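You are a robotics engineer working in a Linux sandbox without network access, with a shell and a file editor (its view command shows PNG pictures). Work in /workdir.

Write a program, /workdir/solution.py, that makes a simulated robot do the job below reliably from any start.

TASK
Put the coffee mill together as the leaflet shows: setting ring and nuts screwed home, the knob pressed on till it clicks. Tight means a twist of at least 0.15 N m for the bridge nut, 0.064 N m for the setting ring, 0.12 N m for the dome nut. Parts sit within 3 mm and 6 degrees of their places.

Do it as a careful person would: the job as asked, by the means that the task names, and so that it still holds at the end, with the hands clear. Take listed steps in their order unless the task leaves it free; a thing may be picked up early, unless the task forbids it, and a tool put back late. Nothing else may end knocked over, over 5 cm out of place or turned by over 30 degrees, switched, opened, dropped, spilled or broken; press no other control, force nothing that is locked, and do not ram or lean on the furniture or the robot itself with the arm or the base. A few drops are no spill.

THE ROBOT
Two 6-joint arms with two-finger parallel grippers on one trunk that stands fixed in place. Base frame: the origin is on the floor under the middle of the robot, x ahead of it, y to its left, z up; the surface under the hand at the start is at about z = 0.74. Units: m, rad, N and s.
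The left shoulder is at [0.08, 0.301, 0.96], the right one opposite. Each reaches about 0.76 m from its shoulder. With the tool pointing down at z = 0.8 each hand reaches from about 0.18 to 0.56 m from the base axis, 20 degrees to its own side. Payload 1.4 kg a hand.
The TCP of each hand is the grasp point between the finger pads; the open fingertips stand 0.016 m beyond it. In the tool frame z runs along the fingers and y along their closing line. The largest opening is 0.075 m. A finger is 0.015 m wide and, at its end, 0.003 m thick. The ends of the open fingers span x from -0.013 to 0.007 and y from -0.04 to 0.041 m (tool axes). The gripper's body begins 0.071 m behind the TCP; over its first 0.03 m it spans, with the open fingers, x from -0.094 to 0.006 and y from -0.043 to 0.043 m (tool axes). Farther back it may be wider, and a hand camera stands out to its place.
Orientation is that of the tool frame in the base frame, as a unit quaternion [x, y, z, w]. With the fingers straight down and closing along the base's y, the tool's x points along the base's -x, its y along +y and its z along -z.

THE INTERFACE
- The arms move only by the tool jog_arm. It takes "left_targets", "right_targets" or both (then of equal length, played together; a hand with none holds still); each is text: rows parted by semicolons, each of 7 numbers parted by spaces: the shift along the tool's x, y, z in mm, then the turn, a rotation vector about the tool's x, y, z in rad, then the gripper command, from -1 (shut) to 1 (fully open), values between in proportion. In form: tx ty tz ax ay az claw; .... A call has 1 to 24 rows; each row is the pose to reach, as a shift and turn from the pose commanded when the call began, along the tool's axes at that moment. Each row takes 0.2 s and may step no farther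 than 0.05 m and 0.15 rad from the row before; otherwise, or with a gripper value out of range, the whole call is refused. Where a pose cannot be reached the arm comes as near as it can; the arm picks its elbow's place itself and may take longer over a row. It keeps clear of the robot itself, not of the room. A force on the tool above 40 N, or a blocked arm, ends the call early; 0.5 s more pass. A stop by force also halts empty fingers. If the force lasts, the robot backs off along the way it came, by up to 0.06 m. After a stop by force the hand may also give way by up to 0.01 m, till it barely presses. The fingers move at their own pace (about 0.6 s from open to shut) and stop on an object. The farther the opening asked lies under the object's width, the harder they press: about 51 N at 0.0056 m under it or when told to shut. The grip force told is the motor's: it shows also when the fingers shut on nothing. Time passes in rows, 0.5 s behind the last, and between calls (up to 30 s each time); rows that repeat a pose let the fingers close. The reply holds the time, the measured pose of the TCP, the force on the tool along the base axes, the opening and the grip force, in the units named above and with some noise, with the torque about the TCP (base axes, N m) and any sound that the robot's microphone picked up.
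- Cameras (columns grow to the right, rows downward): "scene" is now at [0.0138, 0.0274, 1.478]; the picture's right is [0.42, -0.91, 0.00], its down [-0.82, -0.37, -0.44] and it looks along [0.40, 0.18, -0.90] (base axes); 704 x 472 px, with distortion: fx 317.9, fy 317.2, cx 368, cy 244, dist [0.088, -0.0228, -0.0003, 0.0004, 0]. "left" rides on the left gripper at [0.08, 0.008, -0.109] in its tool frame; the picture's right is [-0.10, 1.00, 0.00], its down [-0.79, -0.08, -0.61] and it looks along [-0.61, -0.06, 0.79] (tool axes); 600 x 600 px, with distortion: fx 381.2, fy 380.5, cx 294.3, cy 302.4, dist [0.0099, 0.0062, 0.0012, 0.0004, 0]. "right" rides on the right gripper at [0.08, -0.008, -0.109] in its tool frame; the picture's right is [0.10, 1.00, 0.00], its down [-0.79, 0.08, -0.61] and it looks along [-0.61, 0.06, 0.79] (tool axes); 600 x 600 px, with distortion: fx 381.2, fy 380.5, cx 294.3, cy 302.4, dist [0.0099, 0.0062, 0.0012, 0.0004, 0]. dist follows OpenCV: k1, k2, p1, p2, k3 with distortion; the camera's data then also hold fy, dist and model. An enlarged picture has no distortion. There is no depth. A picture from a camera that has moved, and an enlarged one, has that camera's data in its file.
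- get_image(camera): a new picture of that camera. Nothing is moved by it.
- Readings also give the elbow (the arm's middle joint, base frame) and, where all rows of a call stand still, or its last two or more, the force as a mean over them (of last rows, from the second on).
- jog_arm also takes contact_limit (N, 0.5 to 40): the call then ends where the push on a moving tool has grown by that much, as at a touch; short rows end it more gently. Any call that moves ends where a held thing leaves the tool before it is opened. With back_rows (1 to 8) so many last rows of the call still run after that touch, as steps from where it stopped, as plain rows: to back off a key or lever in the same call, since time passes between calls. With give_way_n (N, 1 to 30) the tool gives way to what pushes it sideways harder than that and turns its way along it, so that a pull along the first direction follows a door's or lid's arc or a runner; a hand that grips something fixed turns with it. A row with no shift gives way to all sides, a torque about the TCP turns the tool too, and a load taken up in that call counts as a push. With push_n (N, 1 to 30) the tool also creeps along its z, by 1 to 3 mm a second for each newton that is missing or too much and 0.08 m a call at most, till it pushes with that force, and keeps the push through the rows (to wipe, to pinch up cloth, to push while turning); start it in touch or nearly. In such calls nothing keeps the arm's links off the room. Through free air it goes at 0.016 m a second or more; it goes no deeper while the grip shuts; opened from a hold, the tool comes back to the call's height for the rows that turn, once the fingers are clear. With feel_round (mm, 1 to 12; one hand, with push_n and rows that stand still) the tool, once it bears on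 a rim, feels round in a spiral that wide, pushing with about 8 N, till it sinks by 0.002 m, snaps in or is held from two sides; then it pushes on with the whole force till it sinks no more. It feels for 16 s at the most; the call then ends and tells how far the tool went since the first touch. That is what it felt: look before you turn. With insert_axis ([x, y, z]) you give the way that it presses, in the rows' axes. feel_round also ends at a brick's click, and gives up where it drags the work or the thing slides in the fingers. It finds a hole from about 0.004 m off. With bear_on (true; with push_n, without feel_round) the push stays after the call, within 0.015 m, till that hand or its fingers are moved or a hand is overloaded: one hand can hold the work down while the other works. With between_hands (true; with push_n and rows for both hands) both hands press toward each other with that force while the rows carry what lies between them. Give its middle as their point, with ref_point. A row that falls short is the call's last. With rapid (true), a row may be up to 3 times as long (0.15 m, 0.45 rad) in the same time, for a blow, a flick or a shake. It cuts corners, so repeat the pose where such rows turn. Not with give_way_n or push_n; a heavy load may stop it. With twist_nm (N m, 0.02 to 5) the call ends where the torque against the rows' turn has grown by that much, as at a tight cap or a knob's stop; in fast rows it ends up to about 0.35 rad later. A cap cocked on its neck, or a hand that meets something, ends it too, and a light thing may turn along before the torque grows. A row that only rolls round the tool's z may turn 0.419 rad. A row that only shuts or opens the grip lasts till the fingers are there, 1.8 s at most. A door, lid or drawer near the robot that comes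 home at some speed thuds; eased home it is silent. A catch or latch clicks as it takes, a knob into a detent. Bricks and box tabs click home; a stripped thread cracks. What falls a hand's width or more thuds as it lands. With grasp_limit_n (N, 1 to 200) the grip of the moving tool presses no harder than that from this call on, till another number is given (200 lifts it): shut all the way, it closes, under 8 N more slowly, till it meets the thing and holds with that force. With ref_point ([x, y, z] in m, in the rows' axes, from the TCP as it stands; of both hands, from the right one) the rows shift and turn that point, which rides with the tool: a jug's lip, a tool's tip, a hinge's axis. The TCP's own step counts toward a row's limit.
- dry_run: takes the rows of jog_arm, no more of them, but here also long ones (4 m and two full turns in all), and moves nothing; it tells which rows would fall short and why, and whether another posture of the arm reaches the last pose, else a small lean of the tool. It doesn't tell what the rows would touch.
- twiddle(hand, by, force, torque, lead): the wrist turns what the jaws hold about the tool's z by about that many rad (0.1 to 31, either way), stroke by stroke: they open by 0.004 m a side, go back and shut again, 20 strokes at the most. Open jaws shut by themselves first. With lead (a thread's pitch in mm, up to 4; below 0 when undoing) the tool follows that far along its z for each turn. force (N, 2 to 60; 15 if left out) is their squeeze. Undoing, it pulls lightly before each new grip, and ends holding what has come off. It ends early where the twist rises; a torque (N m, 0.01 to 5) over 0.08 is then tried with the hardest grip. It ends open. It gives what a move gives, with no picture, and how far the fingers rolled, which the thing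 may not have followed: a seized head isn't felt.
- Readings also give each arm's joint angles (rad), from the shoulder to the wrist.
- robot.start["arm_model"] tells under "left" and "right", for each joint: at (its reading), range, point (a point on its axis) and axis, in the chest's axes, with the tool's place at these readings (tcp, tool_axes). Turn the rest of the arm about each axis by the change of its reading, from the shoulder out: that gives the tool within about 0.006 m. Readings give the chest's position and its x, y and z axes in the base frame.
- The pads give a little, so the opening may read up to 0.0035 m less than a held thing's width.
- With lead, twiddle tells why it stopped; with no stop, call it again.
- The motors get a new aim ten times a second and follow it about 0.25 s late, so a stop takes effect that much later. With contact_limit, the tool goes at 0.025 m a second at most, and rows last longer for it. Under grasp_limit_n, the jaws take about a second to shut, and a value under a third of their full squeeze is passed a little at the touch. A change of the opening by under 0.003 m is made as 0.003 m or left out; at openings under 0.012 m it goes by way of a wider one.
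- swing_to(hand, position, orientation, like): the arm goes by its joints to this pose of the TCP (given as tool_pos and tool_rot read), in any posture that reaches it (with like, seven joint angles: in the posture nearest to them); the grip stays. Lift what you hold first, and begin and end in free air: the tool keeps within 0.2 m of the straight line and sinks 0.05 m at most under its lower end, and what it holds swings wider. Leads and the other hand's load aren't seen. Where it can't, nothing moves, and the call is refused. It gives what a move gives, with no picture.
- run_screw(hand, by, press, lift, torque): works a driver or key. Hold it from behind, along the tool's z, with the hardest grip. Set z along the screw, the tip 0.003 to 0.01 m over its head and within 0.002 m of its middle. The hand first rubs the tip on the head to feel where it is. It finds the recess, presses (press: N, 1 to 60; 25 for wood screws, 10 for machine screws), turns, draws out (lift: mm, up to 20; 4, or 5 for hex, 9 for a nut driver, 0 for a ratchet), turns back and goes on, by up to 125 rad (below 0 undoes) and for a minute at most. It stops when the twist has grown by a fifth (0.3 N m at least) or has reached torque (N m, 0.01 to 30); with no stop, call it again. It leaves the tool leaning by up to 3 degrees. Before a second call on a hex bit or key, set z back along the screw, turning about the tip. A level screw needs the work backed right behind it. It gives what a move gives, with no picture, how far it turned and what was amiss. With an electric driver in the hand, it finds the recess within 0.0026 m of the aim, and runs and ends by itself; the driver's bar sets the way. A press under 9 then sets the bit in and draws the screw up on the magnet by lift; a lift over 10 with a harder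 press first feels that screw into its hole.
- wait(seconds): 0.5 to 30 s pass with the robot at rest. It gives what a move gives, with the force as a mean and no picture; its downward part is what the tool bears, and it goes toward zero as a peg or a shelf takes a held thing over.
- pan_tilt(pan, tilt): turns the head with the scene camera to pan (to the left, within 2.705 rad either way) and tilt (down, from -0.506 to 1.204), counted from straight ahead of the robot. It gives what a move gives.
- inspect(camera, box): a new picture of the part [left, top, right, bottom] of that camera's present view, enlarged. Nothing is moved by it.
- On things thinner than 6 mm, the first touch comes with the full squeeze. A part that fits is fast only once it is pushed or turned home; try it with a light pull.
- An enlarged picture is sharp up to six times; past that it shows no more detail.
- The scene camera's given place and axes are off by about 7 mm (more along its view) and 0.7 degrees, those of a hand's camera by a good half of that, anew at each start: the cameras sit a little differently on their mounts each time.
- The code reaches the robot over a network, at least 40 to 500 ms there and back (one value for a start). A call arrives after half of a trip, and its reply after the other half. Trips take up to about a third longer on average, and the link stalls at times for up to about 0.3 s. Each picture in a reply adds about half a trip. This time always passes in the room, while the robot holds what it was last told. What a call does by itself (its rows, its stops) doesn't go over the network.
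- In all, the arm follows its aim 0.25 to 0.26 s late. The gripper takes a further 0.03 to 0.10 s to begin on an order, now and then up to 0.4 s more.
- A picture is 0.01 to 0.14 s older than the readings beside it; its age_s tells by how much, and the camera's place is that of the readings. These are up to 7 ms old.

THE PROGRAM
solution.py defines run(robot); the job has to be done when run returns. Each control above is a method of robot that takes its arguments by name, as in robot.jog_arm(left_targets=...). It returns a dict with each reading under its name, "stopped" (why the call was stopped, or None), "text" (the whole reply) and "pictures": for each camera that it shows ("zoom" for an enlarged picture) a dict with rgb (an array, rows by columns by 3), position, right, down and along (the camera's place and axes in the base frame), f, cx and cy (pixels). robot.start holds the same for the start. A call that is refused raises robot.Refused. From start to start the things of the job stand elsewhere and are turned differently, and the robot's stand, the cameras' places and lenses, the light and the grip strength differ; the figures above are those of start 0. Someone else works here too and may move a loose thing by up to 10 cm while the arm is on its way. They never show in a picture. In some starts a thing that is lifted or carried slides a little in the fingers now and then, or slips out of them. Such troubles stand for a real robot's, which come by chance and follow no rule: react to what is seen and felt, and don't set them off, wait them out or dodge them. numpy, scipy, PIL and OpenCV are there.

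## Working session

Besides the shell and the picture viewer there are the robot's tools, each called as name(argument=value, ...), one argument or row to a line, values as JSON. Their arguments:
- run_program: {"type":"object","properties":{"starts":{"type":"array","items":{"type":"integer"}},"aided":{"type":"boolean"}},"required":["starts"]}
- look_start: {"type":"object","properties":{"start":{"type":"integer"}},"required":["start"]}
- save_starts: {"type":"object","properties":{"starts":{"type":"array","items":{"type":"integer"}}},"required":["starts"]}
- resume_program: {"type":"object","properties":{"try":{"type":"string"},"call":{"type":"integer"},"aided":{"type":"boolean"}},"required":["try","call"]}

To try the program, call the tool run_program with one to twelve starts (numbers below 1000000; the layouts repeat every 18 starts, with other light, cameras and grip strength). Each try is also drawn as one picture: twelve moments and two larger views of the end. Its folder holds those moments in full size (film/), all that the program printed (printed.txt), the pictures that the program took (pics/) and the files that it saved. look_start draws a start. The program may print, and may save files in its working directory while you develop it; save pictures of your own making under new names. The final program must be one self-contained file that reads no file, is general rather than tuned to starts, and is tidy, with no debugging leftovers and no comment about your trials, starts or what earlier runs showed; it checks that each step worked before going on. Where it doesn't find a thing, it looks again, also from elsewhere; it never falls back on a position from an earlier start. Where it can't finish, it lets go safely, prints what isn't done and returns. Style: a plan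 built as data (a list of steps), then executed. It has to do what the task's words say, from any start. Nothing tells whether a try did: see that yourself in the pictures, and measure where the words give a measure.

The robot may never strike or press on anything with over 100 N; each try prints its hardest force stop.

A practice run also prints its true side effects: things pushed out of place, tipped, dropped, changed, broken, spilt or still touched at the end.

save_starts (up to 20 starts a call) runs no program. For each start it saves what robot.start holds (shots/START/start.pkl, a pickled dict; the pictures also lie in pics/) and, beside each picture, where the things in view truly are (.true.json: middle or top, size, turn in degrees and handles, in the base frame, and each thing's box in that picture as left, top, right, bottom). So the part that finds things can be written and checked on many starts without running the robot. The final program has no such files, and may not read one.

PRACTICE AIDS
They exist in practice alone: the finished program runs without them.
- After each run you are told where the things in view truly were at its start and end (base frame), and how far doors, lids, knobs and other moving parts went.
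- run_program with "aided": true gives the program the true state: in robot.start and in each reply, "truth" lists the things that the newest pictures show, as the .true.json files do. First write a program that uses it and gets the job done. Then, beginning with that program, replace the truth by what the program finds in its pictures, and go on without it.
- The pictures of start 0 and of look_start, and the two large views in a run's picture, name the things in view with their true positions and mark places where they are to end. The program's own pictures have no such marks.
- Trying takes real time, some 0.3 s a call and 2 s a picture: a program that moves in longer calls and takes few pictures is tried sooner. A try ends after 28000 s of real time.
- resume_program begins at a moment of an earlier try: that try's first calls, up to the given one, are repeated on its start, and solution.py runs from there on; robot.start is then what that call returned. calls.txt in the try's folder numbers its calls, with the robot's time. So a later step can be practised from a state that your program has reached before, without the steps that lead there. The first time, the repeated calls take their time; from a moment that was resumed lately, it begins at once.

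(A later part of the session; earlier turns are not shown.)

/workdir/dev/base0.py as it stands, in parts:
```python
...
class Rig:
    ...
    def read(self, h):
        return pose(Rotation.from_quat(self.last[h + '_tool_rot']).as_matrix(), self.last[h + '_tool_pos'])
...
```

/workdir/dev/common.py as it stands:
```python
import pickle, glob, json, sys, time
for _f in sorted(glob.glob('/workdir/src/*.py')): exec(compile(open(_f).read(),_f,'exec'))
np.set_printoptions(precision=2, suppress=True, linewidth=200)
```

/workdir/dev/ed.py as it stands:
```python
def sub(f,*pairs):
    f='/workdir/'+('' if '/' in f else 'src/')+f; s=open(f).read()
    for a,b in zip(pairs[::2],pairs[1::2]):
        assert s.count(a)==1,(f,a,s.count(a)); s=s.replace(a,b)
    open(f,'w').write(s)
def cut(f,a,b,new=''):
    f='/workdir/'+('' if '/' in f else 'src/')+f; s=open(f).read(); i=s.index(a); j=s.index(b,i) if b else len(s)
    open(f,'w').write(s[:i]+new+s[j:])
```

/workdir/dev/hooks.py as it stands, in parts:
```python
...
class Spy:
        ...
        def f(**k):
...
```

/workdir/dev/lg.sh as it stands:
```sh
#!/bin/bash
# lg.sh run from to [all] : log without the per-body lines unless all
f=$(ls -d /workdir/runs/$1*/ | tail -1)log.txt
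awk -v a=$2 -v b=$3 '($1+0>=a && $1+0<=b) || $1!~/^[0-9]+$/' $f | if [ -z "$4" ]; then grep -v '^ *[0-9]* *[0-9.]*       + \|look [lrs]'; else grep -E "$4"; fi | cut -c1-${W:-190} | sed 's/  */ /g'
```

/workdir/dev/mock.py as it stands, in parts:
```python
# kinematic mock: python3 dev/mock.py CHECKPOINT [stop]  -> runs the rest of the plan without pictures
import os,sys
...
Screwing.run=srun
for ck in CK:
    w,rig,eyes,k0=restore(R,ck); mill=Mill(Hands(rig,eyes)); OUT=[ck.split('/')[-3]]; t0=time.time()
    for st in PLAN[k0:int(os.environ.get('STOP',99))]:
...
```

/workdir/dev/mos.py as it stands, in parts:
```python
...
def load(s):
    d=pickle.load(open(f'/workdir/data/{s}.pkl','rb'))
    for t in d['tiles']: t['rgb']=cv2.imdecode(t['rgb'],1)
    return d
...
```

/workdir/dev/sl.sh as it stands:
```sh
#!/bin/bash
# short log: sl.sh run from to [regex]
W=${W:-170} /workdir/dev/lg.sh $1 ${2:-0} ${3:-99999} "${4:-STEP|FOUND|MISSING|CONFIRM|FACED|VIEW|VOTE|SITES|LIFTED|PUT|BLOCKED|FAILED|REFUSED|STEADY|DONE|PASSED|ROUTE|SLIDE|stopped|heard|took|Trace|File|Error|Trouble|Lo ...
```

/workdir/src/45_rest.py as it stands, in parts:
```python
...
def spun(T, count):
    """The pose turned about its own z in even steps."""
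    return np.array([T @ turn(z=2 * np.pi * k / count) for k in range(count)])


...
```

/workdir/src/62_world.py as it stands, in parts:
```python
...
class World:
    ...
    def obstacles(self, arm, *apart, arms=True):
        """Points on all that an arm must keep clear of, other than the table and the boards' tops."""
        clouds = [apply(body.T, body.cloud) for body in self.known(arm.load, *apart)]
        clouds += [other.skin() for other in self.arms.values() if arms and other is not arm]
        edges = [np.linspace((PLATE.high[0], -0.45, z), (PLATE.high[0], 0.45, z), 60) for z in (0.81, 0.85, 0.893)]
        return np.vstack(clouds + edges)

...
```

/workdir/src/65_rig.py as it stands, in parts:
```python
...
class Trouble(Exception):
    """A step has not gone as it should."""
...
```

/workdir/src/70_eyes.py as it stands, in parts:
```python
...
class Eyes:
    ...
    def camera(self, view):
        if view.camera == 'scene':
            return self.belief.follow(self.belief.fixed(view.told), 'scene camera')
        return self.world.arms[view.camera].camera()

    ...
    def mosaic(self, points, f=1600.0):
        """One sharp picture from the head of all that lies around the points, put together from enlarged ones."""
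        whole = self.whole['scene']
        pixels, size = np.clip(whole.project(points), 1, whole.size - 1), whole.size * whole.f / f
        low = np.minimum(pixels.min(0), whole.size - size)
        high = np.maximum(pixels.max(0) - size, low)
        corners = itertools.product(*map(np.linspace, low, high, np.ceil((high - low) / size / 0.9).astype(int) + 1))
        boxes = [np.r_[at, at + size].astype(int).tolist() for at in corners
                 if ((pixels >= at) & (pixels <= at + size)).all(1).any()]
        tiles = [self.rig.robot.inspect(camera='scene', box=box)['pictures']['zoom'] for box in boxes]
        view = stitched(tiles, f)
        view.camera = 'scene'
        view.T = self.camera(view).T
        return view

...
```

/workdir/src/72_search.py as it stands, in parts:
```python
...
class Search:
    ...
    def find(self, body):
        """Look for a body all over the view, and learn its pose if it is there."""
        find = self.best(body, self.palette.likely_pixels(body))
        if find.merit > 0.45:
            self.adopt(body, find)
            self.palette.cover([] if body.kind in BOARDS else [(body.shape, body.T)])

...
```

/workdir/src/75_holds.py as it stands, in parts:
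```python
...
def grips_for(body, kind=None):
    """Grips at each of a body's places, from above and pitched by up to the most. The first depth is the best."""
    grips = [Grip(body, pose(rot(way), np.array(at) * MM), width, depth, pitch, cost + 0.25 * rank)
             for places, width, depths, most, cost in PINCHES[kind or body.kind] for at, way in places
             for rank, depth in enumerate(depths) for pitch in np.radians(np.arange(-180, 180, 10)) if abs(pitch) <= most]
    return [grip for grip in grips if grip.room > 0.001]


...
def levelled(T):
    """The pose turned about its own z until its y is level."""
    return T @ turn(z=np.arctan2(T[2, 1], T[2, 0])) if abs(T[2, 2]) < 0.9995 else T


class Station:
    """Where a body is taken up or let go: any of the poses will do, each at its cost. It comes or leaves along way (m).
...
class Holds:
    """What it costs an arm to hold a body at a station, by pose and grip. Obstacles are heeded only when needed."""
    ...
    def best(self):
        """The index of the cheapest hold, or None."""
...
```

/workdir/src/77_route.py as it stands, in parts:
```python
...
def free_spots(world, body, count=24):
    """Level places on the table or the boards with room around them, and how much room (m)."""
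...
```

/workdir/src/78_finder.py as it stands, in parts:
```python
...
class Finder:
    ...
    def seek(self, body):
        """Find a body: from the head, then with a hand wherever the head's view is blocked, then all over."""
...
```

run_program(
  starts=[118,119,120,121,123,124],
  aided=true,
)

```text
start 118: the program ran to its end; ended at 206 s after 127 calls; force stops 0; side effects: none; picture: runs/030_start118/film.png
truly, at the start (base frame, m): mill case middle [0.498, 0.117, 0.804], turned 74.0 degrees; grounds drawer middle [0.509, 0.509, 0.772], turned -50.0 degrees; ring burr middle [0.596, 0.35, 0.759], turned 9.0 degrees; burr spindle middle [0.337, 0.556, 0.792], turned 151.0 degrees; mill funnel middle [0.315, 0.48, 0.768], turned 175.0 degrees; bearing bridge middle [0.389, 0.338, 0.763], turned -90.0 degrees; spindle bush middle [0.591, -0.093, 0.757], turned -149.0 degrees; thrust washer middle [0.562, -0.147, 0.76], turned -91.0 degrees; lock washer middle [0.475, -0.068, 0.76], turned -91.0 degrees; mill crank middle [0.473, -0.186, 0.772], turned -91.0 degrees; bridge nut middle [0.488, 0.377, 0.755], turned -36.0 degrees; bridge nut middle [0.329, 0.399, 0.755], turned -51.0 degrees; setting ring middle [0.409, -0.145, 0.754], turned -126.0 degrees; dome nut middle [0.422, 0.007, 0.748], turned 141.0 degrees; crank knob middle [0.357, -0.226, 0.762], turned 175.0 degrees; burr parts board middle [0.455, 0.4, 0.749], turned -90.0 degrees
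truly, at the end (base frame, m): mill case middle [0.368, 0.141, 0.804], turned 120.0 degrees; grounds drawer middle [0.388, 0.153, 0.772], turned 120.0 degrees; ring burr middle [0.596, 0.35, 0.759], turned 9.0 degrees; burr spindle middle [0.337, 0.556, 0.792], turned 151.0 degrees; mill funnel middle [0.315, 0.48, 0.768], turned 175.0 degrees; bearing bridge middle [0.389, 0.338, 0.763], turned -90.0 degrees; spindle bush middle [0.591, -0.093, 0.757], turned -149.0 degrees; thrust washer middle [0.562, -0.147, 0.76], turned -91.0 degrees; lock washer middle [0.475, -0.068, 0.76], turned -91.0 degrees; mill crank middle [0.473, -0.186, 0.772], turned -91.0 degrees; setting ring middle [0.409, -0.145, 0.754], turned -126.0 degrees; dome nut middle [0.422, 0.007, 0.748], turned 141.0 degrees; crank knob middle [0.357, -0.226, 0.762], turned 175.0 degrees; burr parts board middle [0.455, 0.4, 0.749], turned -90.0 degrees; mill leaflet middle [0.769, 0.011, 0.873], turned -82.0 degrees; crank parts board middle [0.47, -0.16, 0.752], turned -91.0 degrees
127 ALL DONE; troubles 0
127 cpu 37 t 205.5

start 119: the program ran to its end; ended at 223 s after 149 calls; force stops 0; side effects: none; picture: runs/030_start119/film.png
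truly, at the start (base frame, m): mill case middle [0.368, 0.231, 0.804], turned 133.0 degrees; grounds drawer middle [0.418, 0.655, 0.77], turned 64.0 degrees; ring burr middle [0.546, 0.5, 0.759], turned -161.0 degrees; burr spindle middle [0.263, 0.486, 0.802], turned -117.0 degrees; mill funnel middle [0.272, 0.578, 0.768], turned 37.0 degrees; bearing bridge middle [0.341, 0.433, 0.763], turned -86.0 degrees; spindle bush middle [0.57, 0.037, 0.757], turned -51.0 degrees; thrust washer middle [0.523, -0.033, 0.76], turned -93.0 degrees; lock washer middle [0.439, 0.049, 0.76], turned -93.0 degrees; mill crank middle [0.434, -0.068, 0.772], turned -93.0 degrees; bridge nut middle [0.548, 0.386, 0.755], turned 143.0 degrees; bridge nut middle [0.264, 0.366, 0.755], turned 91.0 degrees; setting ring middle [0.563, -0.129, 0.754], turned 35.0 degrees; dome nut middle [0.301, -0.115, 0.758], turned 30.0 degrees; crank knob middle [0.341, -0.078, 0.767], turned -93.0 degrees; burr parts board middle [0.403, 0.5, 0.749], turned -86.0 degrees
truly, at the end (base frame, m): mill case middle [0.34, 0.19, 0.804], turned 89.0 degrees; grounds drawer middle [0.363, 0.191, 0.772], turned 89.0 degrees; ring burr middle [0.546, 0.5, 0.759], turned -161.0 degrees; burr spindle middle [0.263, 0.486, 0.802], turned -117.0 degrees; mill funnel middle [0.272, 0.578, 0.768], turned 37.0 degrees; bearing bridge middle [0.341, 0.433, 0.763], turned -86.0 degrees; spindle bush middle [0.57, 0.037, 0.757], turned -51.0 degrees; thrust washer middle [0.523, -0.033, 0.76], turned -93.0 degrees; lock washer middle [0.439, 0.049, 0.76], turned -93.0 degrees; mill crank middle [0.434, -0.068, 0.772], turned -93.0 degrees; bridge nut middle [0.548, 0.386, 0.755], turned 143.0 degrees; bridge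 nut middle [0.264, 0.366, 0.755], turned 91.0 degrees; setting ring middle [0.563, -0.129, 0.754], turned 35.0 degrees; dome nut middle [0.301, -0.115, 0.758], turned 30.0 degrees; crank knob middle [0.341, -0.078, 0.767], turned -93.0 degrees; crank parts board middle [0.431, -0.043, 0.752], turned -93.0 degrees
149 ALL DONE; troubles 0
149 cpu 38 t 222.4

start 120: the program ran to its end; ended at 325 s after 176 calls; force stops 0; side effects: none; picture: runs/030_start120/film.png
truly, at the start (base frame, m): mill case middle [0.419, 0.003, 0.804], turned 86.0 degrees; grounds drawer middle [0.55, 0.458, 0.77], turned 110.0 degrees; ring burr middle [0.628, 0.291, 0.749], turned -107.0 degrees; burr spindle middle [0.379, 0.362, 0.802], turned 1.0 degrees; mill funnel middle [0.585, 0.151, 0.765], turned -103.0 degrees; bearing bridge middle [0.389, 0.238, 0.763], turned -90.0 degrees; spindle bush middle [0.605, -0.172, 0.757], turned 117.0 degrees; thrust washer middle [0.572, -0.263, 0.76], turned -98.0 degrees; lock washer middle [0.496, -0.174, 0.76], turned -98.0 degrees; mill crank middle [0.479, -0.29, 0.772], turned -98.0 degrees; bridge nut middle [0.457, 0.238, 0.755], turned 159.0 degrees; bridge nut middle [0.401, 0.461, 0.745], turned 178.0 degrees; setting ring middle [0.621, -0.305, 0.754], turned -82.0 degrees; dome nut middle [0.283, -0.179, 0.748], turned -128.0 degrees; crank knob middle [0.394, -0.236, 0.763], turned 166.0 degrees; burr parts board middle [0.455, 0.3, 0.749], turned -90.0 degrees
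truly, at the end (base frame, m): mill case middle [0.346, 0.087, 0.804], turned 0.0 degrees; grounds drawer middle [0.347, 0.064, 0.772], turned 0.0 degrees; ring burr middle [0.628, 0.291, 0.749], turned -107.0 degrees; mill funnel middle [0.585, 0.151, 0.765], turned -103.0 degrees; bearing bridge middle [0.389, 0.238, 0.763], turned -90.0 degrees; spindle bush middle [0.605, -0.172, 0.757], turned 117.0 degrees; thrust washer middle [0.572, -0.263, 0.76], turned -98.0 degrees; lock washer middle [0.496, -0.174, 0.76], turned -98.0 degrees; mill crank middle [0.479, -0.29, 0.772], turned -98.0 degrees; setting ring middle [0.621, -0.305, 0.754], turned -82.0 degrees; dome nut middle [0.283, -0.179, 0.748], turned -128.0 degrees; crank knob middle [0.394, -0.236, 0.763], turned 166.0 degrees; crank parts board middle [0.479, -0.264, 0.752], turned -98.0 degrees; burr parts board middle [0.455, 0.3, 0.749], turned -90.0 degrees
176 ALL DONE; troubles 1
176 cpu 46 t 324.0

start 121: the program ran to its end; ended at 109 s after 69 calls; force stops 0; side effects: none; picture: runs/030_start121/film.png
truly, at the start (base frame, m): mill case middle [0.473, 0.107, 0.804], turned -105.0 degrees; grounds drawer middle [0.618, 0.539, 0.771], turned -13.0 degrees; ring burr middle [0.641, 0.35, 0.759], turned 17.0 degrees; burr spindle middle [0.314, 0.22, 0.746], turned 116.0 degrees; mill funnel middle [0.418, 0.511, 0.768], turned -30.0 degrees; bearing bridge middle [0.463, 0.336, 0.763], turned -92.0 degrees; spindle bush middle [0.644, -0.04, 0.757], turned 179.0 degrees; thrust washer middle [0.597, -0.136, 0.76], turned -90.0 degrees; lock washer middle [0.509, -0.058, 0.76], turned -90.0 degrees; mill crank middle [0.509, -0.175, 0.772], turned -90.0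 degrees; bridge nut middle [0.404, 0.417, 0.755], turned -4.0 degrees; bridge nut middle [0.575, 0.245, 0.75], turned 14.0 degrees; setting ring middle [0.646, -0.23, 0.754], turned 169.0 degrees; crank knob middle [0.402, -0.157, 0.762], turned -116.0 degrees; crank parts board middle [0.505, -0.15, 0.752], turned -90.0 degrees; burr parts board middle [0.532, 0.395, 0.749], turned -92.0 degrees
truly, at the end (base frame, m): mill case middle [0.422, 0.109, 0.804], turned -120.0 degrees; grounds drawer middle [0.618, 0.539, 0.771], turned -13.0 degrees; ring burr middle [0.641, 0.35, 0.759], turned 17.0 degrees; burr spindle middle [0.314, 0.22, 0.746], turned 116.0 degrees; mill funnel middle [0.418, 0.511, 0.768], turned -30.0 degrees; bearing bridge middle [0.463, 0.336, 0.763], turned -92.0 degrees; spindle bush middle [0.644, -0.04, 0.757], turned 179.0 degrees; thrust washer middle [0.597, -0.136, 0.76], turned -90.0 degrees; lock washer middle [0.509, -0.058, 0.76], turned -90.0 degrees; mill crank middle [0.509, -0.175, 0.772], turned -90.0 degrees; bridge nut middle [0.404, 0.417, 0.755], turned -4.0 degrees; setting ring middle [0.646, -0.23, 0.754], turned 169.0 degrees; dome nut middle [0.589, -0.306, 0.749], turned 0.0 degrees; crank knob middle [0.402, -0.157, 0.762], turned -116.0 degrees; crank parts board middle [0.505, -0.15, 0.752], turned -90.0 degrees; burr parts board middle [0.532, 0.395, 0.749], turned -92.0 degrees
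69 FAILED 2 drawer no way to bring the drawer to its place
69 cpu 28 t 108.7

start 123: the program ran to its end; ended at 186 s after 123 calls; force stops 0; side effects: none; picture: runs/030_start123/film.png
truly, at the start (base frame, m): mill case middle [0.393, 0.212, 0.804], turned 165.0 degrees; grounds drawer middle [0.48, 0.538, 0.772], turned -102.0 degrees; ring burr middle [0.536, 0.418, 0.759], turned -120.0 degrees; burr spindle middle [0.287, 0.464, 0.802], turned 145.0 degrees; bearing bridge middle [0.339, 0.438, 0.763], turned -90.0 degrees; spindle bush middle [0.575, 0.041, 0.748], turned 35.0 degrees; thrust washer middle [0.504, -0.039, 0.76], turned -88.0 degrees; lock washer middle [0.413, 0.036, 0.76], turned -88.0 degrees; mill crank middle [0.417, -0.081, 0.772], turned -88.0 degrees; bridge nut middle [0.234, 0.456, 0.745], turned 15.0 degrees; bridge nut middle [0.303, 0.548, 0.755], turned -95.0 degrees; setting ring middle [0.569, -0.009, 0.751], turned -166.0 degrees; dome nut middle [0.36, 0.081, 0.758], turned -83.0 degrees; crank knob middle [0.318, -0.049, 0.763], turned 83.0 degrees; crank parts board middle [0.412, -0.056, 0.752], turned -88.0 degrees; burr parts board middle [0.405, 0.5, 0.749], turned -90.0 degrees
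truly, at the end (base frame, m): mill case middle [0.345, 0.184, 0.804], turned 105.0 degrees; grounds drawer middle [0.367, 0.19, 0.772], turned 105.0 degrees; ring burr middle [0.536, 0.418, 0.759], turned -120.0 degrees; mill funnel middle [0.309, 0.665, 0.763], turned -133.0 degrees; bearing bridge middle [0.339, 0.438, 0.763], turned -90.0 degrees; spindle bush middle [0.575, 0.041, 0.748], turned 35.0 degrees; thrust washer middle [0.504, -0.039, 0.76], turned -88.0 degrees; lock washer middle [0.413, 0.036, 0.76], turned -88.0 degrees; mill crank middle [0.417, -0.081, 0.772], turned -88.0 degrees; bridge nut middle [0.303, 0.548, 0.755], turned -95.0 degrees; setting ring middle [0.569, -0.009, 0.751], turned -166.0 degrees; dome nut middle [0.36, 0.081, 0.758], turned -83.0 degrees; crank knob middle [0.318, -0.049, 0.763], turned 83.0 degrees; crank parts board middle [0.412, -0.056, 0.752], turned -88.0 degrees; mill leaflet middle [0.731, 0.169, 0.873], turned -87.0 degrees; burr parts board middle [0.405, 0.5, 0.749], turned -90.0 degrees
123 ALL DONE; troubles 0
123 cpu 31 t 185.2

start 124: the program ran to its end; ended at 198 s after 132 calls; force stops 0; side effects: none; picture: runs/030_start124/film.png
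truly, at the start (base frame, m): mill case middle [0.345, 0.068, 0.804], turned -127.0 degrees; grounds drawer middle [0.412, 0.409, 0.772], turned -90.0 degrees; ring burr middle [0.498, 0.281, 0.758], turned -64.0 degrees; burr spindle middle [0.227, 0.335, 0.802], turned 110.0 degrees; mill funnel middle [0.262, 0.455, 0.768], turned -50.0 degrees; bearing bridge middle [0.277, 0.278, 0.763], turned -90.0 degrees; spindle bush middle [0.491, -0.146, 0.757], turned 2.0 degrees; thrust washer middle [0.447, -0.186, 0.76], turned -90.0 degrees; lock washer middle [0.359, -0.108, 0.76], turned -90.0 degrees; mill crank middle [0.359, -0.225, 0.772], turned -90.0 degrees; bridge nut middle [0.5, 0.51, 0.745], turned 65.0 degrees; bridge nut middle [0.361, 0.316, 0.755], turned 53.0 degrees; setting ring middle [0.481, -0.274, 0.754], turned 4.0 degrees; dome nut middle [0.482, -0.339, 0.758], turned 0.0 degrees; crank knob middle [0.536, -0.176, 0.752], turned 115.0 degrees; crank parts board middle [0.355, -0.2, 0.752], turned -90.0 degrees
truly, at the end (base frame, m): mill case middle [0.345, 0.088, 0.804], turned 120.0 degrees; grounds drawer middle [0.364, 0.1, 0.772], turned 120.0 degrees; ring burr middle [0.498, 0.281, 0.758], turned -64.0 degrees; burr spindle middle [0.227, 0.335, 0.802], turned 110.0 degrees; mill funnel middle [0.262, 0.455, 0.768], turned -50.0 degrees; bearing bridge middle [0.277, 0.278, 0.763], turned -90.0 degrees; spindle bush middle [0.491, -0.146, 0.757], turned 2.0 degrees; thrust washer middle [0.447, -0.186, 0.76], turned -90.0 degrees; lock washer middle [0.359, -0.108, 0.76], turned -90.0 degrees; mill crank middle [0.359, -0.225, 0.772], turned -90.0 degrees; bridge nut middle [0.361, 0.316, 0.755], turned 53.0 degrees; setting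 ring middle [0.481, -0.274, 0.754], turned 4.0 degrees; dome nut middle [0.482, -0.339, 0.758], turned 0.0 degrees; crank knob middle [0.536, -0.176, 0.752], turned 115.0 degrees; burr parts board middle [0.343, 0.34, 0.749], turned -90.0 degrees; mill leaflet middle [0.686, 0.126, 0.873], turned -100.0 degrees
132 ALL DONE; troubles 0
132 cpu 41 t 197.8
```

```bash
cd /workdir && for s in 119 120 121; do W=150 dev/sl.sh 030_start$s 0 999 'MISSING|VOTE|SITES|LIFTED|BLOCKED|TROUBLE|DONE|ROUTE|CONFIRM.*False|heard|stopped|SLIDE' | head -22; echo; done; grep -h "MISSING\|VOTE" runs/030*/log.txt | cut -c13- | tr '\n' ' '
```

```text
 28 12.7 MISSING []
 33 41.0 VOTE -0.41
 41 60.0 VOTE -0.45
 41 60.0 SITES [0.37 0.23] 134 7.6 best [0.34 0.19] 90 1.9 97 4.0s
 41 60.0 ROUTE case left lean 10 direct [-0.15 0.42 1.96 0.61 0.11 0.65] 0.1s
 61 87.1 SLIDE? case
 61 87.1 LIFTED case [-0.6 3.1 4.6 -3.8 -0.5 -0.2] Mz -0.02 l6 -4 0.0406 31.6
 69 99.3 SITES [0.34 0.19] 89 1.9 best [0.34 0.19] 90 1.9 97 3.9s
 69 99.3 ROUTE drawer left lean 6 direct [ 0.74 1.19 0.71 1.15 0.02 -0.38] 0.7s
 74 113.8 CONFIRM drawer False err 2 4 -6 tilt 7/7 yaw -0
 74 113.8 ROUTE drawer left lean 24 [0.57 0.2 0.74] [ 0.7 0.84 1.43 0.48 -0.12 -0.41] 0.8s
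 92 133.0 SLIDE? drawer
 92 133.0 LIFTED drawer [-8.5 -1.1 -0.7 1.2 -1.3 0.6] Mz 0.02 l6 4 0.0074 39.3
 101 150.8 ROUTE drawer left lean 0 direct [-0.29 0.79 1.52 0.82 0. 1.27] 0.4s
 116 165.3 LIFTED drawer [ 1.7 0.1 0. -0.1 0.8 0.2] Mz 0.04 l6 3 0.0074 41.2
 138 204.8 SLIDE? drawer
 140 208.0 DONE slide drawer [22.95 0.1 0.02] [([0.385, 0.19, 0.772], 89.0, 0)]
 149 222.4 DONE shut drawer [ 0.46 -0. 0.02] [([0.363, 0.191, 0.772], 89.0, 0)]
 149 222.4 ALL DONE; troubles 0

 26 12.6 MISSING []
 31 47.4 VOTE 0.33
 39 68.7 VOTE 0.37
 39 68.7 SITES [0.41 0. ] 86 41.9 best [0.34 0.09] 0 4.9 97 2.7s
 39 68.7 ROUTE case right lean 20 direct [ 0.63 0.87 1.22 0.82 -0.27 -0.84] 0.1s
 61 111.0 SLIDE? case
 61 111.0 LIFTED case [-3.9 -0.5 4.7 2. -3.7 0.9] Mz -0.01 l6 1 0.0408 36.6
 64 119.3 SLIDE? case
 69 127.5 SITES [0.34 0.09] 0 4.9 best [0.34 0.09] 0 4.9 97 2.7s
 69 127.5 ROUTE drawer left lean 28 [0.52 0.05 0.74] [ 0.27 0.79 1.54 0.33 0.07 -0.12] 1.1s
 88 163.1 LIFTED drawer [ 0.4 -0. 0.6 0.1 0.2 -0.1] Mz -0.04 l6 -3 0.0047 35.2
 96 179.6 ROUTE drawer right lean 10 direct [0.5 1.12 0.88 0.99 0.08 0.5 ] 1.1s
 127 226.9 LIFTED drawer [-2. -0.1 -1.3 0.2 -0.5 -0.3] Mz 0.02 l6 -2 0.0078 34.8
 127 226.9 TROUBLE the drawer cannot be put there as it is held
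 157 280.8 DONE slide drawer [25.85 0.07 0.03] [([0.347, 0.039, 0.772], 0.0, 0)]
 176 324.0 DONE shut drawer [ 0.6 -0.07 0.08] [([0.347, 0.064, 0.772], 0.0, 0)]
 176 324.0 ALL DONE; troubles 1

 28 14.1 MISSING ['spindle']
 33 43.8 VOTE -0.03
 41 68.5 VOTE -0.38
 41 68.5 SITES [0.48 0.1 ] -105 17.5 best [0.44 0.1 ] -120 7.3 97 3.2s
 41 68.5 ROUTE case left lean 10 direct [-0.42 0.71 1.5 0.96 -0.17 -1.74] 0.1s
 61 95.6 SLIDE? case
 61 95.6 LIFTED case [-0.4 2.1 4.2 -3.1 -0.1 -0.1] Mz -0.05 l6 -4 0.0406 33.6
 69 108.7 SITES [0.43 0.1 ] -120 5.7 best [0.43 0.1 ] -120 5.7 97 3.7s
 69 108.7 TROUBLE no way to bring the drawer to its place
 69 108.7 TROUBLE no way to bring the drawer to its place
 69 108.7 TROUBLE no way to bring the drawer to its place
 69 108.7 TROUBLE no way to bring the drawer to its place
 69 108.7 TROUBLE no way to bring the drawer to its place

MISSING [] VOTE 0.39 VOTE 0.2 MISSING [] VOTE -0.41 VOTE -0.45 MISSING [] VOTE 0.33 VOTE 0.37 MISSING ['spindle'] VOTE -0.03 VOTE -0.38 MISSING ['funnel'] VOTE -0.25 VOTE -0.34 MISSING [] VOTE -0.36 VOTE -0.14 
```

```bash
cd /workdir && mkdir -p cks && for d in runs/029* runs/030*; do s=${d##*start}; cp $d/ck/$(ls $d/ck | sort -n | head -1) cks/L$((s%18)).pkl; done; ls cks; python3 - <<'EOF'
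exec(open('/workdir/dev/ed.py').read())
sub('dev/mock.py',"OUT=[ck.split('/')[-3]]","OUT=[ck.split('/')[-1][:-4]]","for ck in CK:",'''_rt=route
def route(w,body,goal,*a):
    try: return _rt(w,body,goal,*a)
    except Trouble:
        g=grips_for(body)
        for nm,st in(('from',Station(spun(levelled(body.T),24) if body.shape.turned else [body.T])),('to',goal)):
            for arm in w.arms.values():
                h=Holds(w,arm,st,g,w.obstacles(arm,body,arms=False)); n=np.isfinite(h.costs).sum(); at=h.best(); OUT.append(f'{nm}{arm.hand[0]}:{n}/{at and round(h.costs[at],1)}')
        OUT.append(f'spots{len(free_spots(w,body)[0])}'); raise
for ck in CK:''')
EOF
(python3 dev/mock.py cks/L{13,8,9,10}.pkl > /tmp/a.txt 2>&1 & python3 dev/mock.py cks/L{11,12,15,16}.pkl > /tmp/b.txt 2>&1; wait; cat /tmp/a.txt /tmp/b.txt | sed 's/no way to bring the [a-z 12]* to its place/NOWAY/g')
```

```text
L10.pkl
L11.pkl
L12.pkl
L13.pkl
L15.pkl
L16.pkl
L8.pkl
L9.pkl
Traceback (most recent call last):
  File "/workdir/src/65_rig.py", line 17, in call
    reply = getattr(self.robot, control)(**arguments)
            ~~~~~~~^^^^^^^^^^^^^^^^^^^^^
AttributeError: type object 'R' has no attribute 'pan_tilt'

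During handling of the above exception, another exception occurred:

Traceback (most recent call last):
  File "/workdir/dev/mock.py", line 42, in <module>
    try: getattr(mill,st.action)(st)
         ~~~~~~~~~~~~~~~~~~~~~~~^^^^
  File "hooks", line 122, in new
  File "/workdir/src/85_mill.py", line 172, in lower
    arm, goal = self.bring(step, spins or (ALL_ROUND if body.shape.turned else (0, np.pi)))
                ~~~~~~~~~~^^^^^^^^^^^^^^^^^^^^^^^^^^^^^^^^^^^^^^^^^^^^^^^^^^^^^^^^^^^^^^^^^
  File "/workdir/src/85_mill.py", line 88, in bring
    arm = hands.fetch(body, station)
  File "/workdir/src/80_hands.py", line 115, in fetch
    self.finder.seek(body)
    ~~~~~~~~~~~~~~~~^^^^^^
  File "/workdir/src/78_finder.py", line 70, in seek
    self.survey()
    ~~~~~~~~~~~^^
  File "/workdir/src/78_finder.py", line 42, in survey
    rig.call('pan_tilt', pan=0.15, tilt=1.05)
    ~~~~~~~~^^^^^^^^^^^^^^^^^^^^^^^^^^^^^^^^^
  File "/workdir/src/65_rig.py", line 18, in call
    except self.robot.Refused as refusal:
           ^^^^^^^^^^^^^^^^^^
AttributeError: type object 'R' has no attribute 'Refused'
L11 | case L10 >10e1.9 @0.34,0.19,90 c1.9 | drawer L6 >10e1.7 | drawer | ring L20 >20e2.1 | spindl L0 >0e1.9 | funnel L32 >32e2.2 | bridge L0 >0e2.1 | bush L31 >30e2.0 | nut1 L1 >0e1.8 stroke4.2 | nut2 L3 >0e1.8 stroke4.1 | thrust L29 >30e2.0 | settin R40 >40e1.4 stroke1.8 | lock L0 >0e1.8 | crank L20 >20e2.1 | dome L10 >10e1.8 stroke4.0 | knob L10 >10e1.4 | dome | drawer 108s
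L12 | case R20 >20e1.5 @0.34,0.09,-0 c4.9 | drawer L8 >0e1.3 L10 >10e1.6 | drawer | ring L29 >30e2.0 | spindl L0 >0e1.6 | funnel L24 >32e2.5 | bridge L0 >0e1.5 | bush R30 >30e1.6 | nut1 L0 >0e1.5 stroke4.1 | nut2 L0 >0e1.9 stroke4.1 | thrust R31 >30e1.5 | settin R30 >30e1.6 stroke1.4 | lock R30 >30e1.6 | crank R30 >30e1.2 | dome L20 >20e1.5 stroke4.1 | knob R31 >50e2.0 | dome | drawer 146s
Traceback (most recent call last):
  File "/workdir/src/65_rig.py", line 17, in call
    reply = getattr(self.robot, control)(**arguments)
            ~~~~~~~^^^^^^^^^^^^^^^^^^^^^
AttributeError: type object 'R' has no attribute 'pan_tilt'

During handling of the above exception, another exception occurred:

Traceback (most recent call last):
  File "/workdir/dev/mock.py", line 42, in <module>
    try: getattr(mill,st.action)(st)
         ~~~~~~~~~~~~~~~~~~~~~~~^^^^
  File "hooks", line 122, in new
  File "/workdir/src/85_mill.py", line 172, in lower
    arm, goal = self.bring(step, spins or (ALL_ROUND if body.shape.turned else (0, np.pi)))
                ~~~~~~~~~~^^^^^^^^^^^^^^^^^^^^^^^^^^^^^^^^^^^^^^^^^^^^^^^^^^^^^^^^^^^^^^^^^
  File "/workdir/src/85_mill.py", line 88, in bring
    arm = hands.fetch(body, station)
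  File "/workdir/src/80_hands.py", line 115, in fetch
    self.finder.seek(body)
    ~~~~~~~~~~~~~~~~^^^^^^
  File "/workdir/src/78_finder.py", line 70, in seek
    self.survey()
    ~~~~~~~~~~~^^
  File "/workdir/src/78_finder.py", line 42, in survey
    rig.call('pan_tilt', pan=0.15, tilt=1.05)
    ~~~~~~~~^^^^^^^^^^^^^^^^^^^^^^^^^^^^^^^^^
  File "/workdir/src/65_rig.py", line 18, in call
    except self.robot.Refused as refusal:
           ^^^^^^^^^^^^^^^^^^
AttributeError: type object 'R' has no attribute 'Refused'
```

```bash
cd /workdir && grep "? spindle\|? funnel" runs/030_start12[13]/log.txt | head; python3 - <<'EOF'
import cv2,glob,numpy as np
a=cv2.imread('runs/030_start121/ov/0028.jpg'); f=[g for g in sorted(glob.glob('runs/030_start123/ov/*.jpg')) if cv2.imread(g).shape[1]>1000]; b=cv2.imread(f[0]); print(a.shape,b.shape)
cv2.imwrite('/tmp/m.png',np.vstack([cv2.resize(x,(1300,int(1300*x.shape[0]/x.shape[1])),interpolation=cv2.INTER_AREA) for x in (a,b)]))
EOF
```

```text
runs/030_start121/log.txt:  28   14.1       ? spindle m0.43 q0.46 [0.32 0.21 0.75] 1.5s
runs/030_start121/log.txt:  28   14.1       ? funnel m0.80 q0.80 [0.42 0.5  0.77] 0.5s
runs/030_start123/log.txt:  30   16.7       ? spindle m0.74 q0.74 [0.28 0.46 0.8 ] 1.2s
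runs/030_start123/log.txt:  30   16.7       ? funnel m0.11 q0.32 [0.52 0.4  0.76] 0.6s
(1459, 2840, 3) (2024, 2685, 3)
```

View /tmp/m.png

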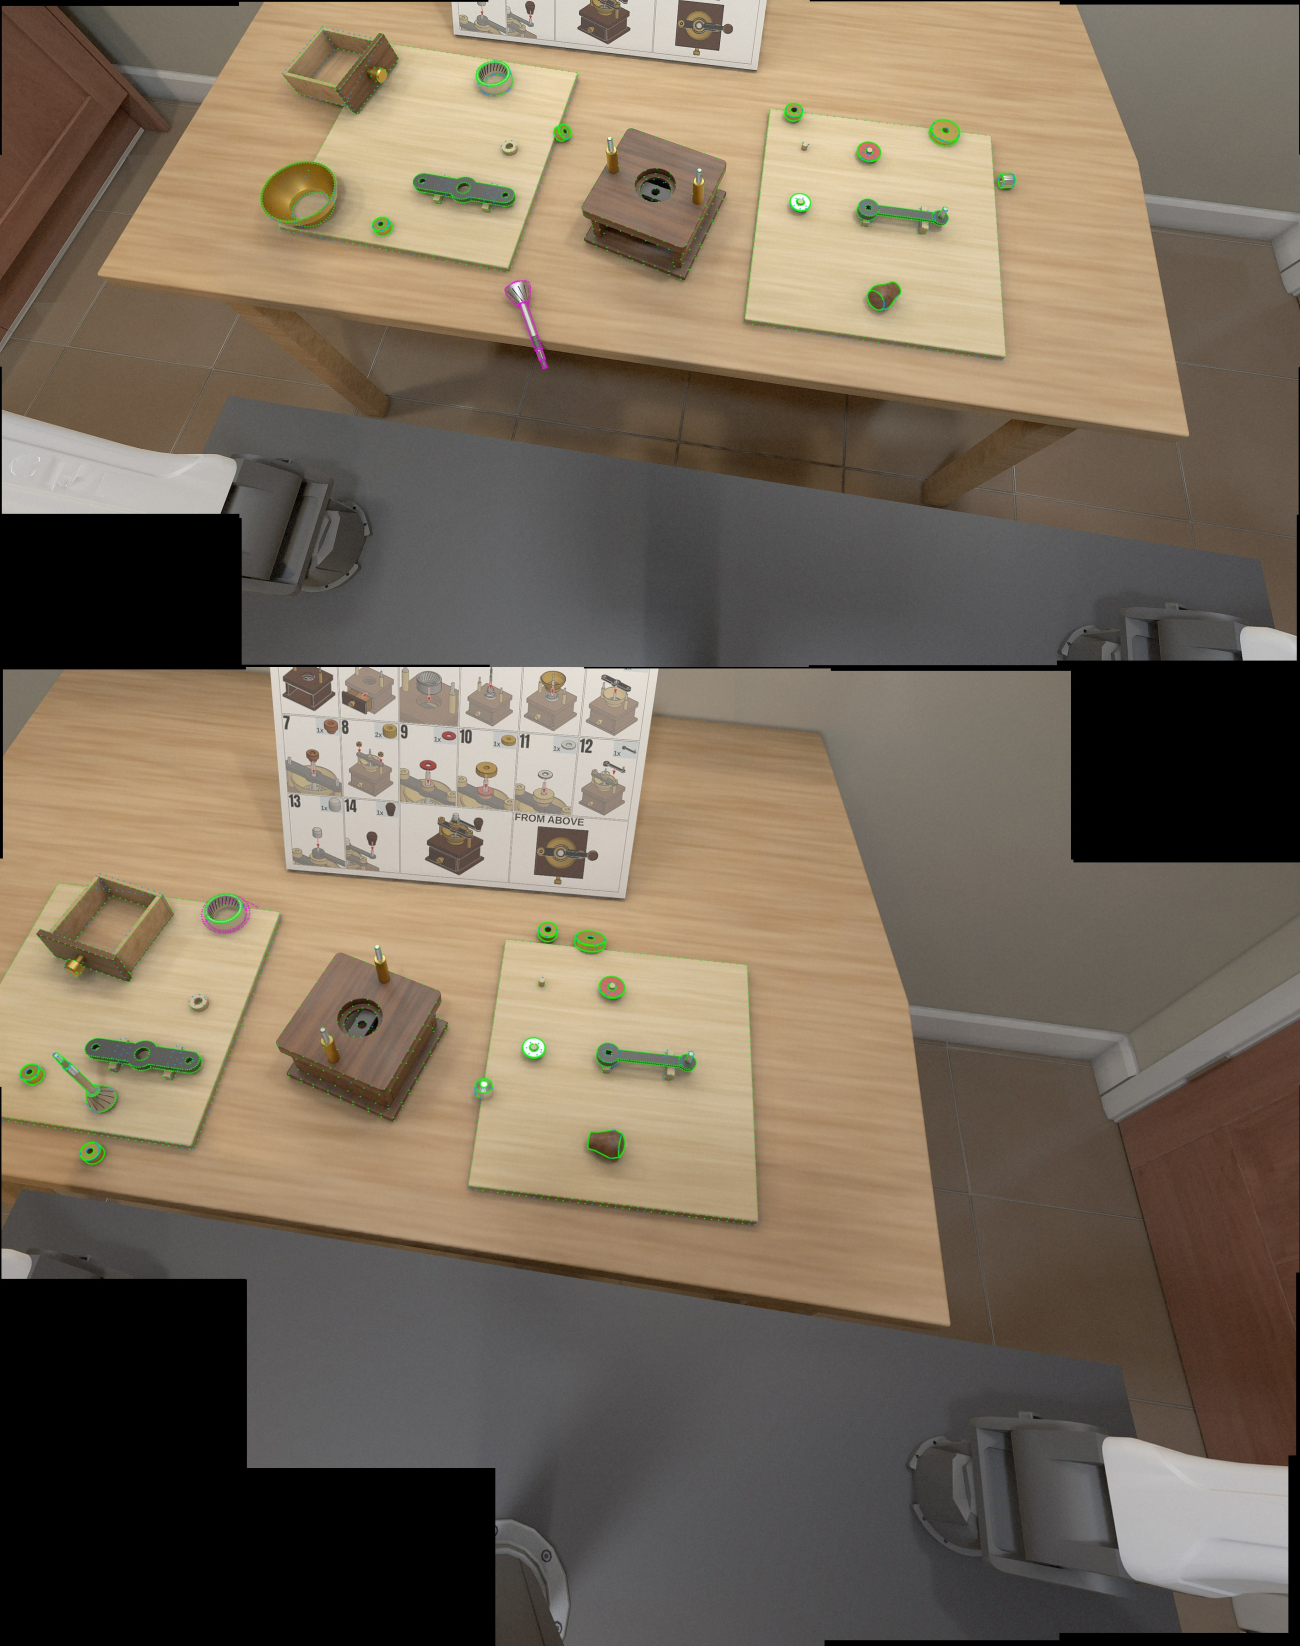

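```bash
cd /workdir && python3 - <<'EOF'
import pickle,glob,numpy as np
for f in sorted(glob.glob('shots/*/start.pkl'),key=lambda f:int(f.split('/')[1]))[:24]:
    s=pickle.load(open(f,'rb')); p=s['pictures']['scene']; a=np.array(p['along']); pt=s['head pan, tilt']; h=s['pictures']['left']
    print(f.split('/')[1],p['rgb'].shape[:2],round(p['f']),np.round(p['position'],2),np.round(pt,2),'dpan',round(np.arctan2(a[1],a[0])-pt[0],2),'dtilt',round(np.arcsin(-a[2])-pt[1],2),'roll',round(p['right'][2],2),round(h['f']))
import json
for s in (121,123):
    j=json.load(open(sorted(glob.glob(f'runs/030_start{s}/pics/*scene.json'))[-1])); print({k:np.round(v,2).tolist() for k,v in j.items() if k in('f','position','along','cx','cy')})
EOF
```

```text
0 (472, 704) 318 [0.01 0.03 1.48] [0.43 1.11] dpan -0.0 dtilt -0.0 roll 0.0 381
1 (472, 704) 341 [0.01 0.04 1.48] [0.65 1.02] dpan 0.0 dtilt -0.0 roll 0.0 381
2 (472, 704) 262 [0.01 0.03 1.48] [0.54 1.14] dpan -0.0 dtilt 0.0 roll 0.0 381
3 (472, 704) 268 [0.02 0.01 1.48] [0.2  1.12] dpan 0.0 dtilt -0.0 roll 0.0 381
4 (472, 704) 295 [0.   0.03 1.47] [0.6 1.2] dpan 0.0 dtilt -0.0 roll 0.0 381
5 (472, 704) 308 [0.02 0.02 1.48] [0.33 1.13] dpan -0.0 dtilt 0.0 roll 0.0 381
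6 (472, 704) 314 [0.01 0.03 1.48] [0.47 1.12] dpan 0.0 dtilt 0.0 roll 0.0 381
7 (472, 704) 264 [0.02 0.01 1.48] [0.17 1.09] dpan -0.0 dtilt -0.0 roll 0.0 381
8 (472, 704) 363 [0.02 0.   1.48] [0.07 1.11] dpan 0.0 dtilt -0.0 roll 0.0 381
9 (472, 704) 295 [0.03 0.01 1.49] [0.17 0.89] dpan 0.0 dtilt 0.0 roll 0.0 381
10 (472, 704) 298 [0.01 0.03 1.47] [0.53 1.11] dpan 0.0 dtilt 0.0 roll 0.0 381
11 (472, 704) 267 [0.01 0.04 1.48] [0.67 1.08] dpan -0.0 dtilt 0.0 roll 0.0 381
12 (472, 704) 276 [0.03 0.   1.48] [0.02 1.03] dpan 0.0 dtilt -0.0 roll 0.0 381
13 (472, 704) 323 [0.02 0.02 1.48] [0.36 1.06] dpan 0.0 dtilt -0.0 roll 0.0 381
14 (472, 704) 308 [0.01 0.03 1.48] [0.48 1.13] dpan -0.0 dtilt 0.0 roll 0.0 381
15 (472, 704) 261 [0.01 0.04 1.48] [0.67 1.12] dpan 0.0 dtilt -0.0 roll 0.0 381
16 (472, 704) 280 [0.02 0.02 1.48] [0.28 1.08] dpan 0.0 dtilt 0.0 roll 0.0 381
17 (472, 704) 260 [0.01 0.03 1.48] [0.49 1.11] dpan -0.0 dtilt -0.0 roll 0.0 381
{'position': [0.02, 0.01, 1.48], 'along': [0.49, 0.07, -0.87], 'f': 356.1, 'cx': 368.0, 'cy': 244.0}
{'position': [0.02, 0.01, 1.48], 'along': [0.49, 0.08, -0.87], 'f': 270.3, 'cx': 368.0, 'cy': 244.0}
```

```bash
cd /workdir && python3 - <<'EOF'
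exec(open('/workdir/dev/ed.py').read())
sub('70_eyes.py',"""        whole = self.whole['scene']
        pixels, size""","""        whole = self.whole['scene']
        whole.T = self.camera(whole).T
        pixels, size""")
sub('72_search.py',"if find.merit > 0.45:","if find.merit > (0.36 if body.shape.radius > 0.04 else 0.45):")
sub('dev/mock.py',"_rt=route\n","def seek(s,b):\n    if not b.known: raise Trouble('unknown')\nFinder.seek=seek\n_rt=route\n")
EOF
cat > dev/mk.sh <<'EOF'
#!/bin/bash
# mk.sh layouts... : mock them on two cores
cd /workdir; printf '%s\n' "$@" | xargs -P2 -I{} sh -c 'python3 dev/mock.py cks/L{}.pkl 2>&1 | tail -3' | sed 's/no way to bring the [a-z 12]* to its place/NOWAY/g; s/ | drawer | ring/ | burr/; s/ | dome | drawer//'
EOF
chmod +x dev/mk.sh; dev/mk.sh 13 8 9 10 15 16
```

```text
L13 | case L10 >10e1.6 @0.44,0.10,-120 c7.3 | drawer froml:7/1.4 fromr:0/None tol:53/0.4 tor:26/1.8 spots0 **NOWAY** | burr L39 >40e2.2 | spindl **unknown** | funnel L32 >32e2.0 | bridge L0 >0e1.3 | bush R41 >40e1.5 | nut1 L10 >10e1.4 stroke4.0 | nut2 L18 >30e1.5 stroke4.0 | thrust R41 >40e1.5 | settin R40 >40e1.5 stroke3.2 | lock R40 >40e1.5 | crank !limit4 R40 >40e0.9 | dome froml:0/None fromr:105/3.0 tol:228/0.1 tor:60/0.5 spots24 **NOWAY** | knob R37 >40e1.6 | dome !limit4 | drawer 74s
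L8 | case R20 >20e1.1 @0.33,0.07,105 c2.9 | drawer L15 >10e1.7 | burr L11 >10e1.5 | spindl froml:149/0.9 fromr:16/None tol:287/0.0 tor:224/0.1 spots14 **NOWAY** | funnel L30 >32e1.8 | bridge L10 >10e1.7 | bush R19 >20e1.4 | nut1 L10 >10e1.5 stroke4.1 | nut2 L0 >0e1.4 stroke4.1 | thrust R20 >20e1.4 | settin R21 >20e1.4 stroke1.5 | lock R18 >20e1.4 | crank L40 >40e2.4 | dome R35 >50e1.4 stroke4.1 | knob R37 >40e1.6 111s
L9 | case L10 >10e2.0 @0.35,0.12,90 c1.9 | drawer L15 >20e1.7 | burr L20 >20e1.8 | spindl L10 >10e1.4 | funnel L12 >32e1.9 | bridge L10 >10e1.8 | bush R40 >40e1.8 | nut1 L0 >0e1.9 stroke4.1 | nut2 L0 >0e1.6 stroke4.1 | thrust R30 >30e1.5 | settin froml:0/None fromr:0/None tol:139/0.0 tor:52/0.4 spots24 **NOWAY** | lock R29 >30e1.5 | crank R30 >30e1.1 | dome L30 >30e1.6 stroke4.0 | knob R37 >40e1.7 109s
L10 | case L10 >10e1.9 @0.38,0.14,120 c1.2 | drawer L10 >10e1.6 | burr L30 >30e1.3 | spindl L0 >0e1.7 | funnel L32 >32e2.5 | bridge L0 >0e1.5 | bush R40 >40e1.4 | nut1 L0 >0e1.9 stroke4.2 | nut2 L0 >0e1.5 stroke4.0 | thrust R41 >40e1.6 | settin R0 >0e1.5 L0 >0e1.7 stroke2.5 | lock L31 >30e1.9 | crank R40 >40e1.3 | dome L20 >20e1.4 stroke4.0 | knob R39 >40e1.5 124s
L15 | case L10 >10e1.9 @0.34,0.18,105 c0.8 | drawer L10 >10e1.8 | burr L11 >10e1.7 | spindl L0 >0e1.8 | funnel **unknown** | bridge L1 >0e1.9 | bush L31 >30e2.1 | nut1 L0 >0e1.9 stroke4.2 | nut2 L10 >10e1.8 stroke4.1 | thrust L29 >30e2.0 | settin R31 >50e1.6 stroke1.5 | lock **no free way for the right arm** | crank L20 >20e2.1 | dome R46 >50e1.7 stroke4.1 | knob R37 >40e1.3 L0 >0e1.4 145s
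L16 | case L10 >10e1.7 @0.34,0.08,120 c0.4 | drawer L10 >10e1.8 | burr L28 >30e1.5 | spindl L0 >0e1.6 | funnel L32 >32e2.5 | bridge L0 >0e1.5 | bush R29 >30e1.5 | nut1 L0 >0e1.7 stroke4.2 | nut2 L0 >0e1.5 stroke4.0 | thrust R29 >30e1.6 | settin R20 >20e1.3 stroke1.5 | lock **no free way for the right arm** | crank R30 >30e1.4 | dome R25 >30e1.5 stroke4.0 | knob froml:6/None fromr:68/0.1 tol:224/0.1 tor:226/0.0 spots24 **NOWAY** 104s
```

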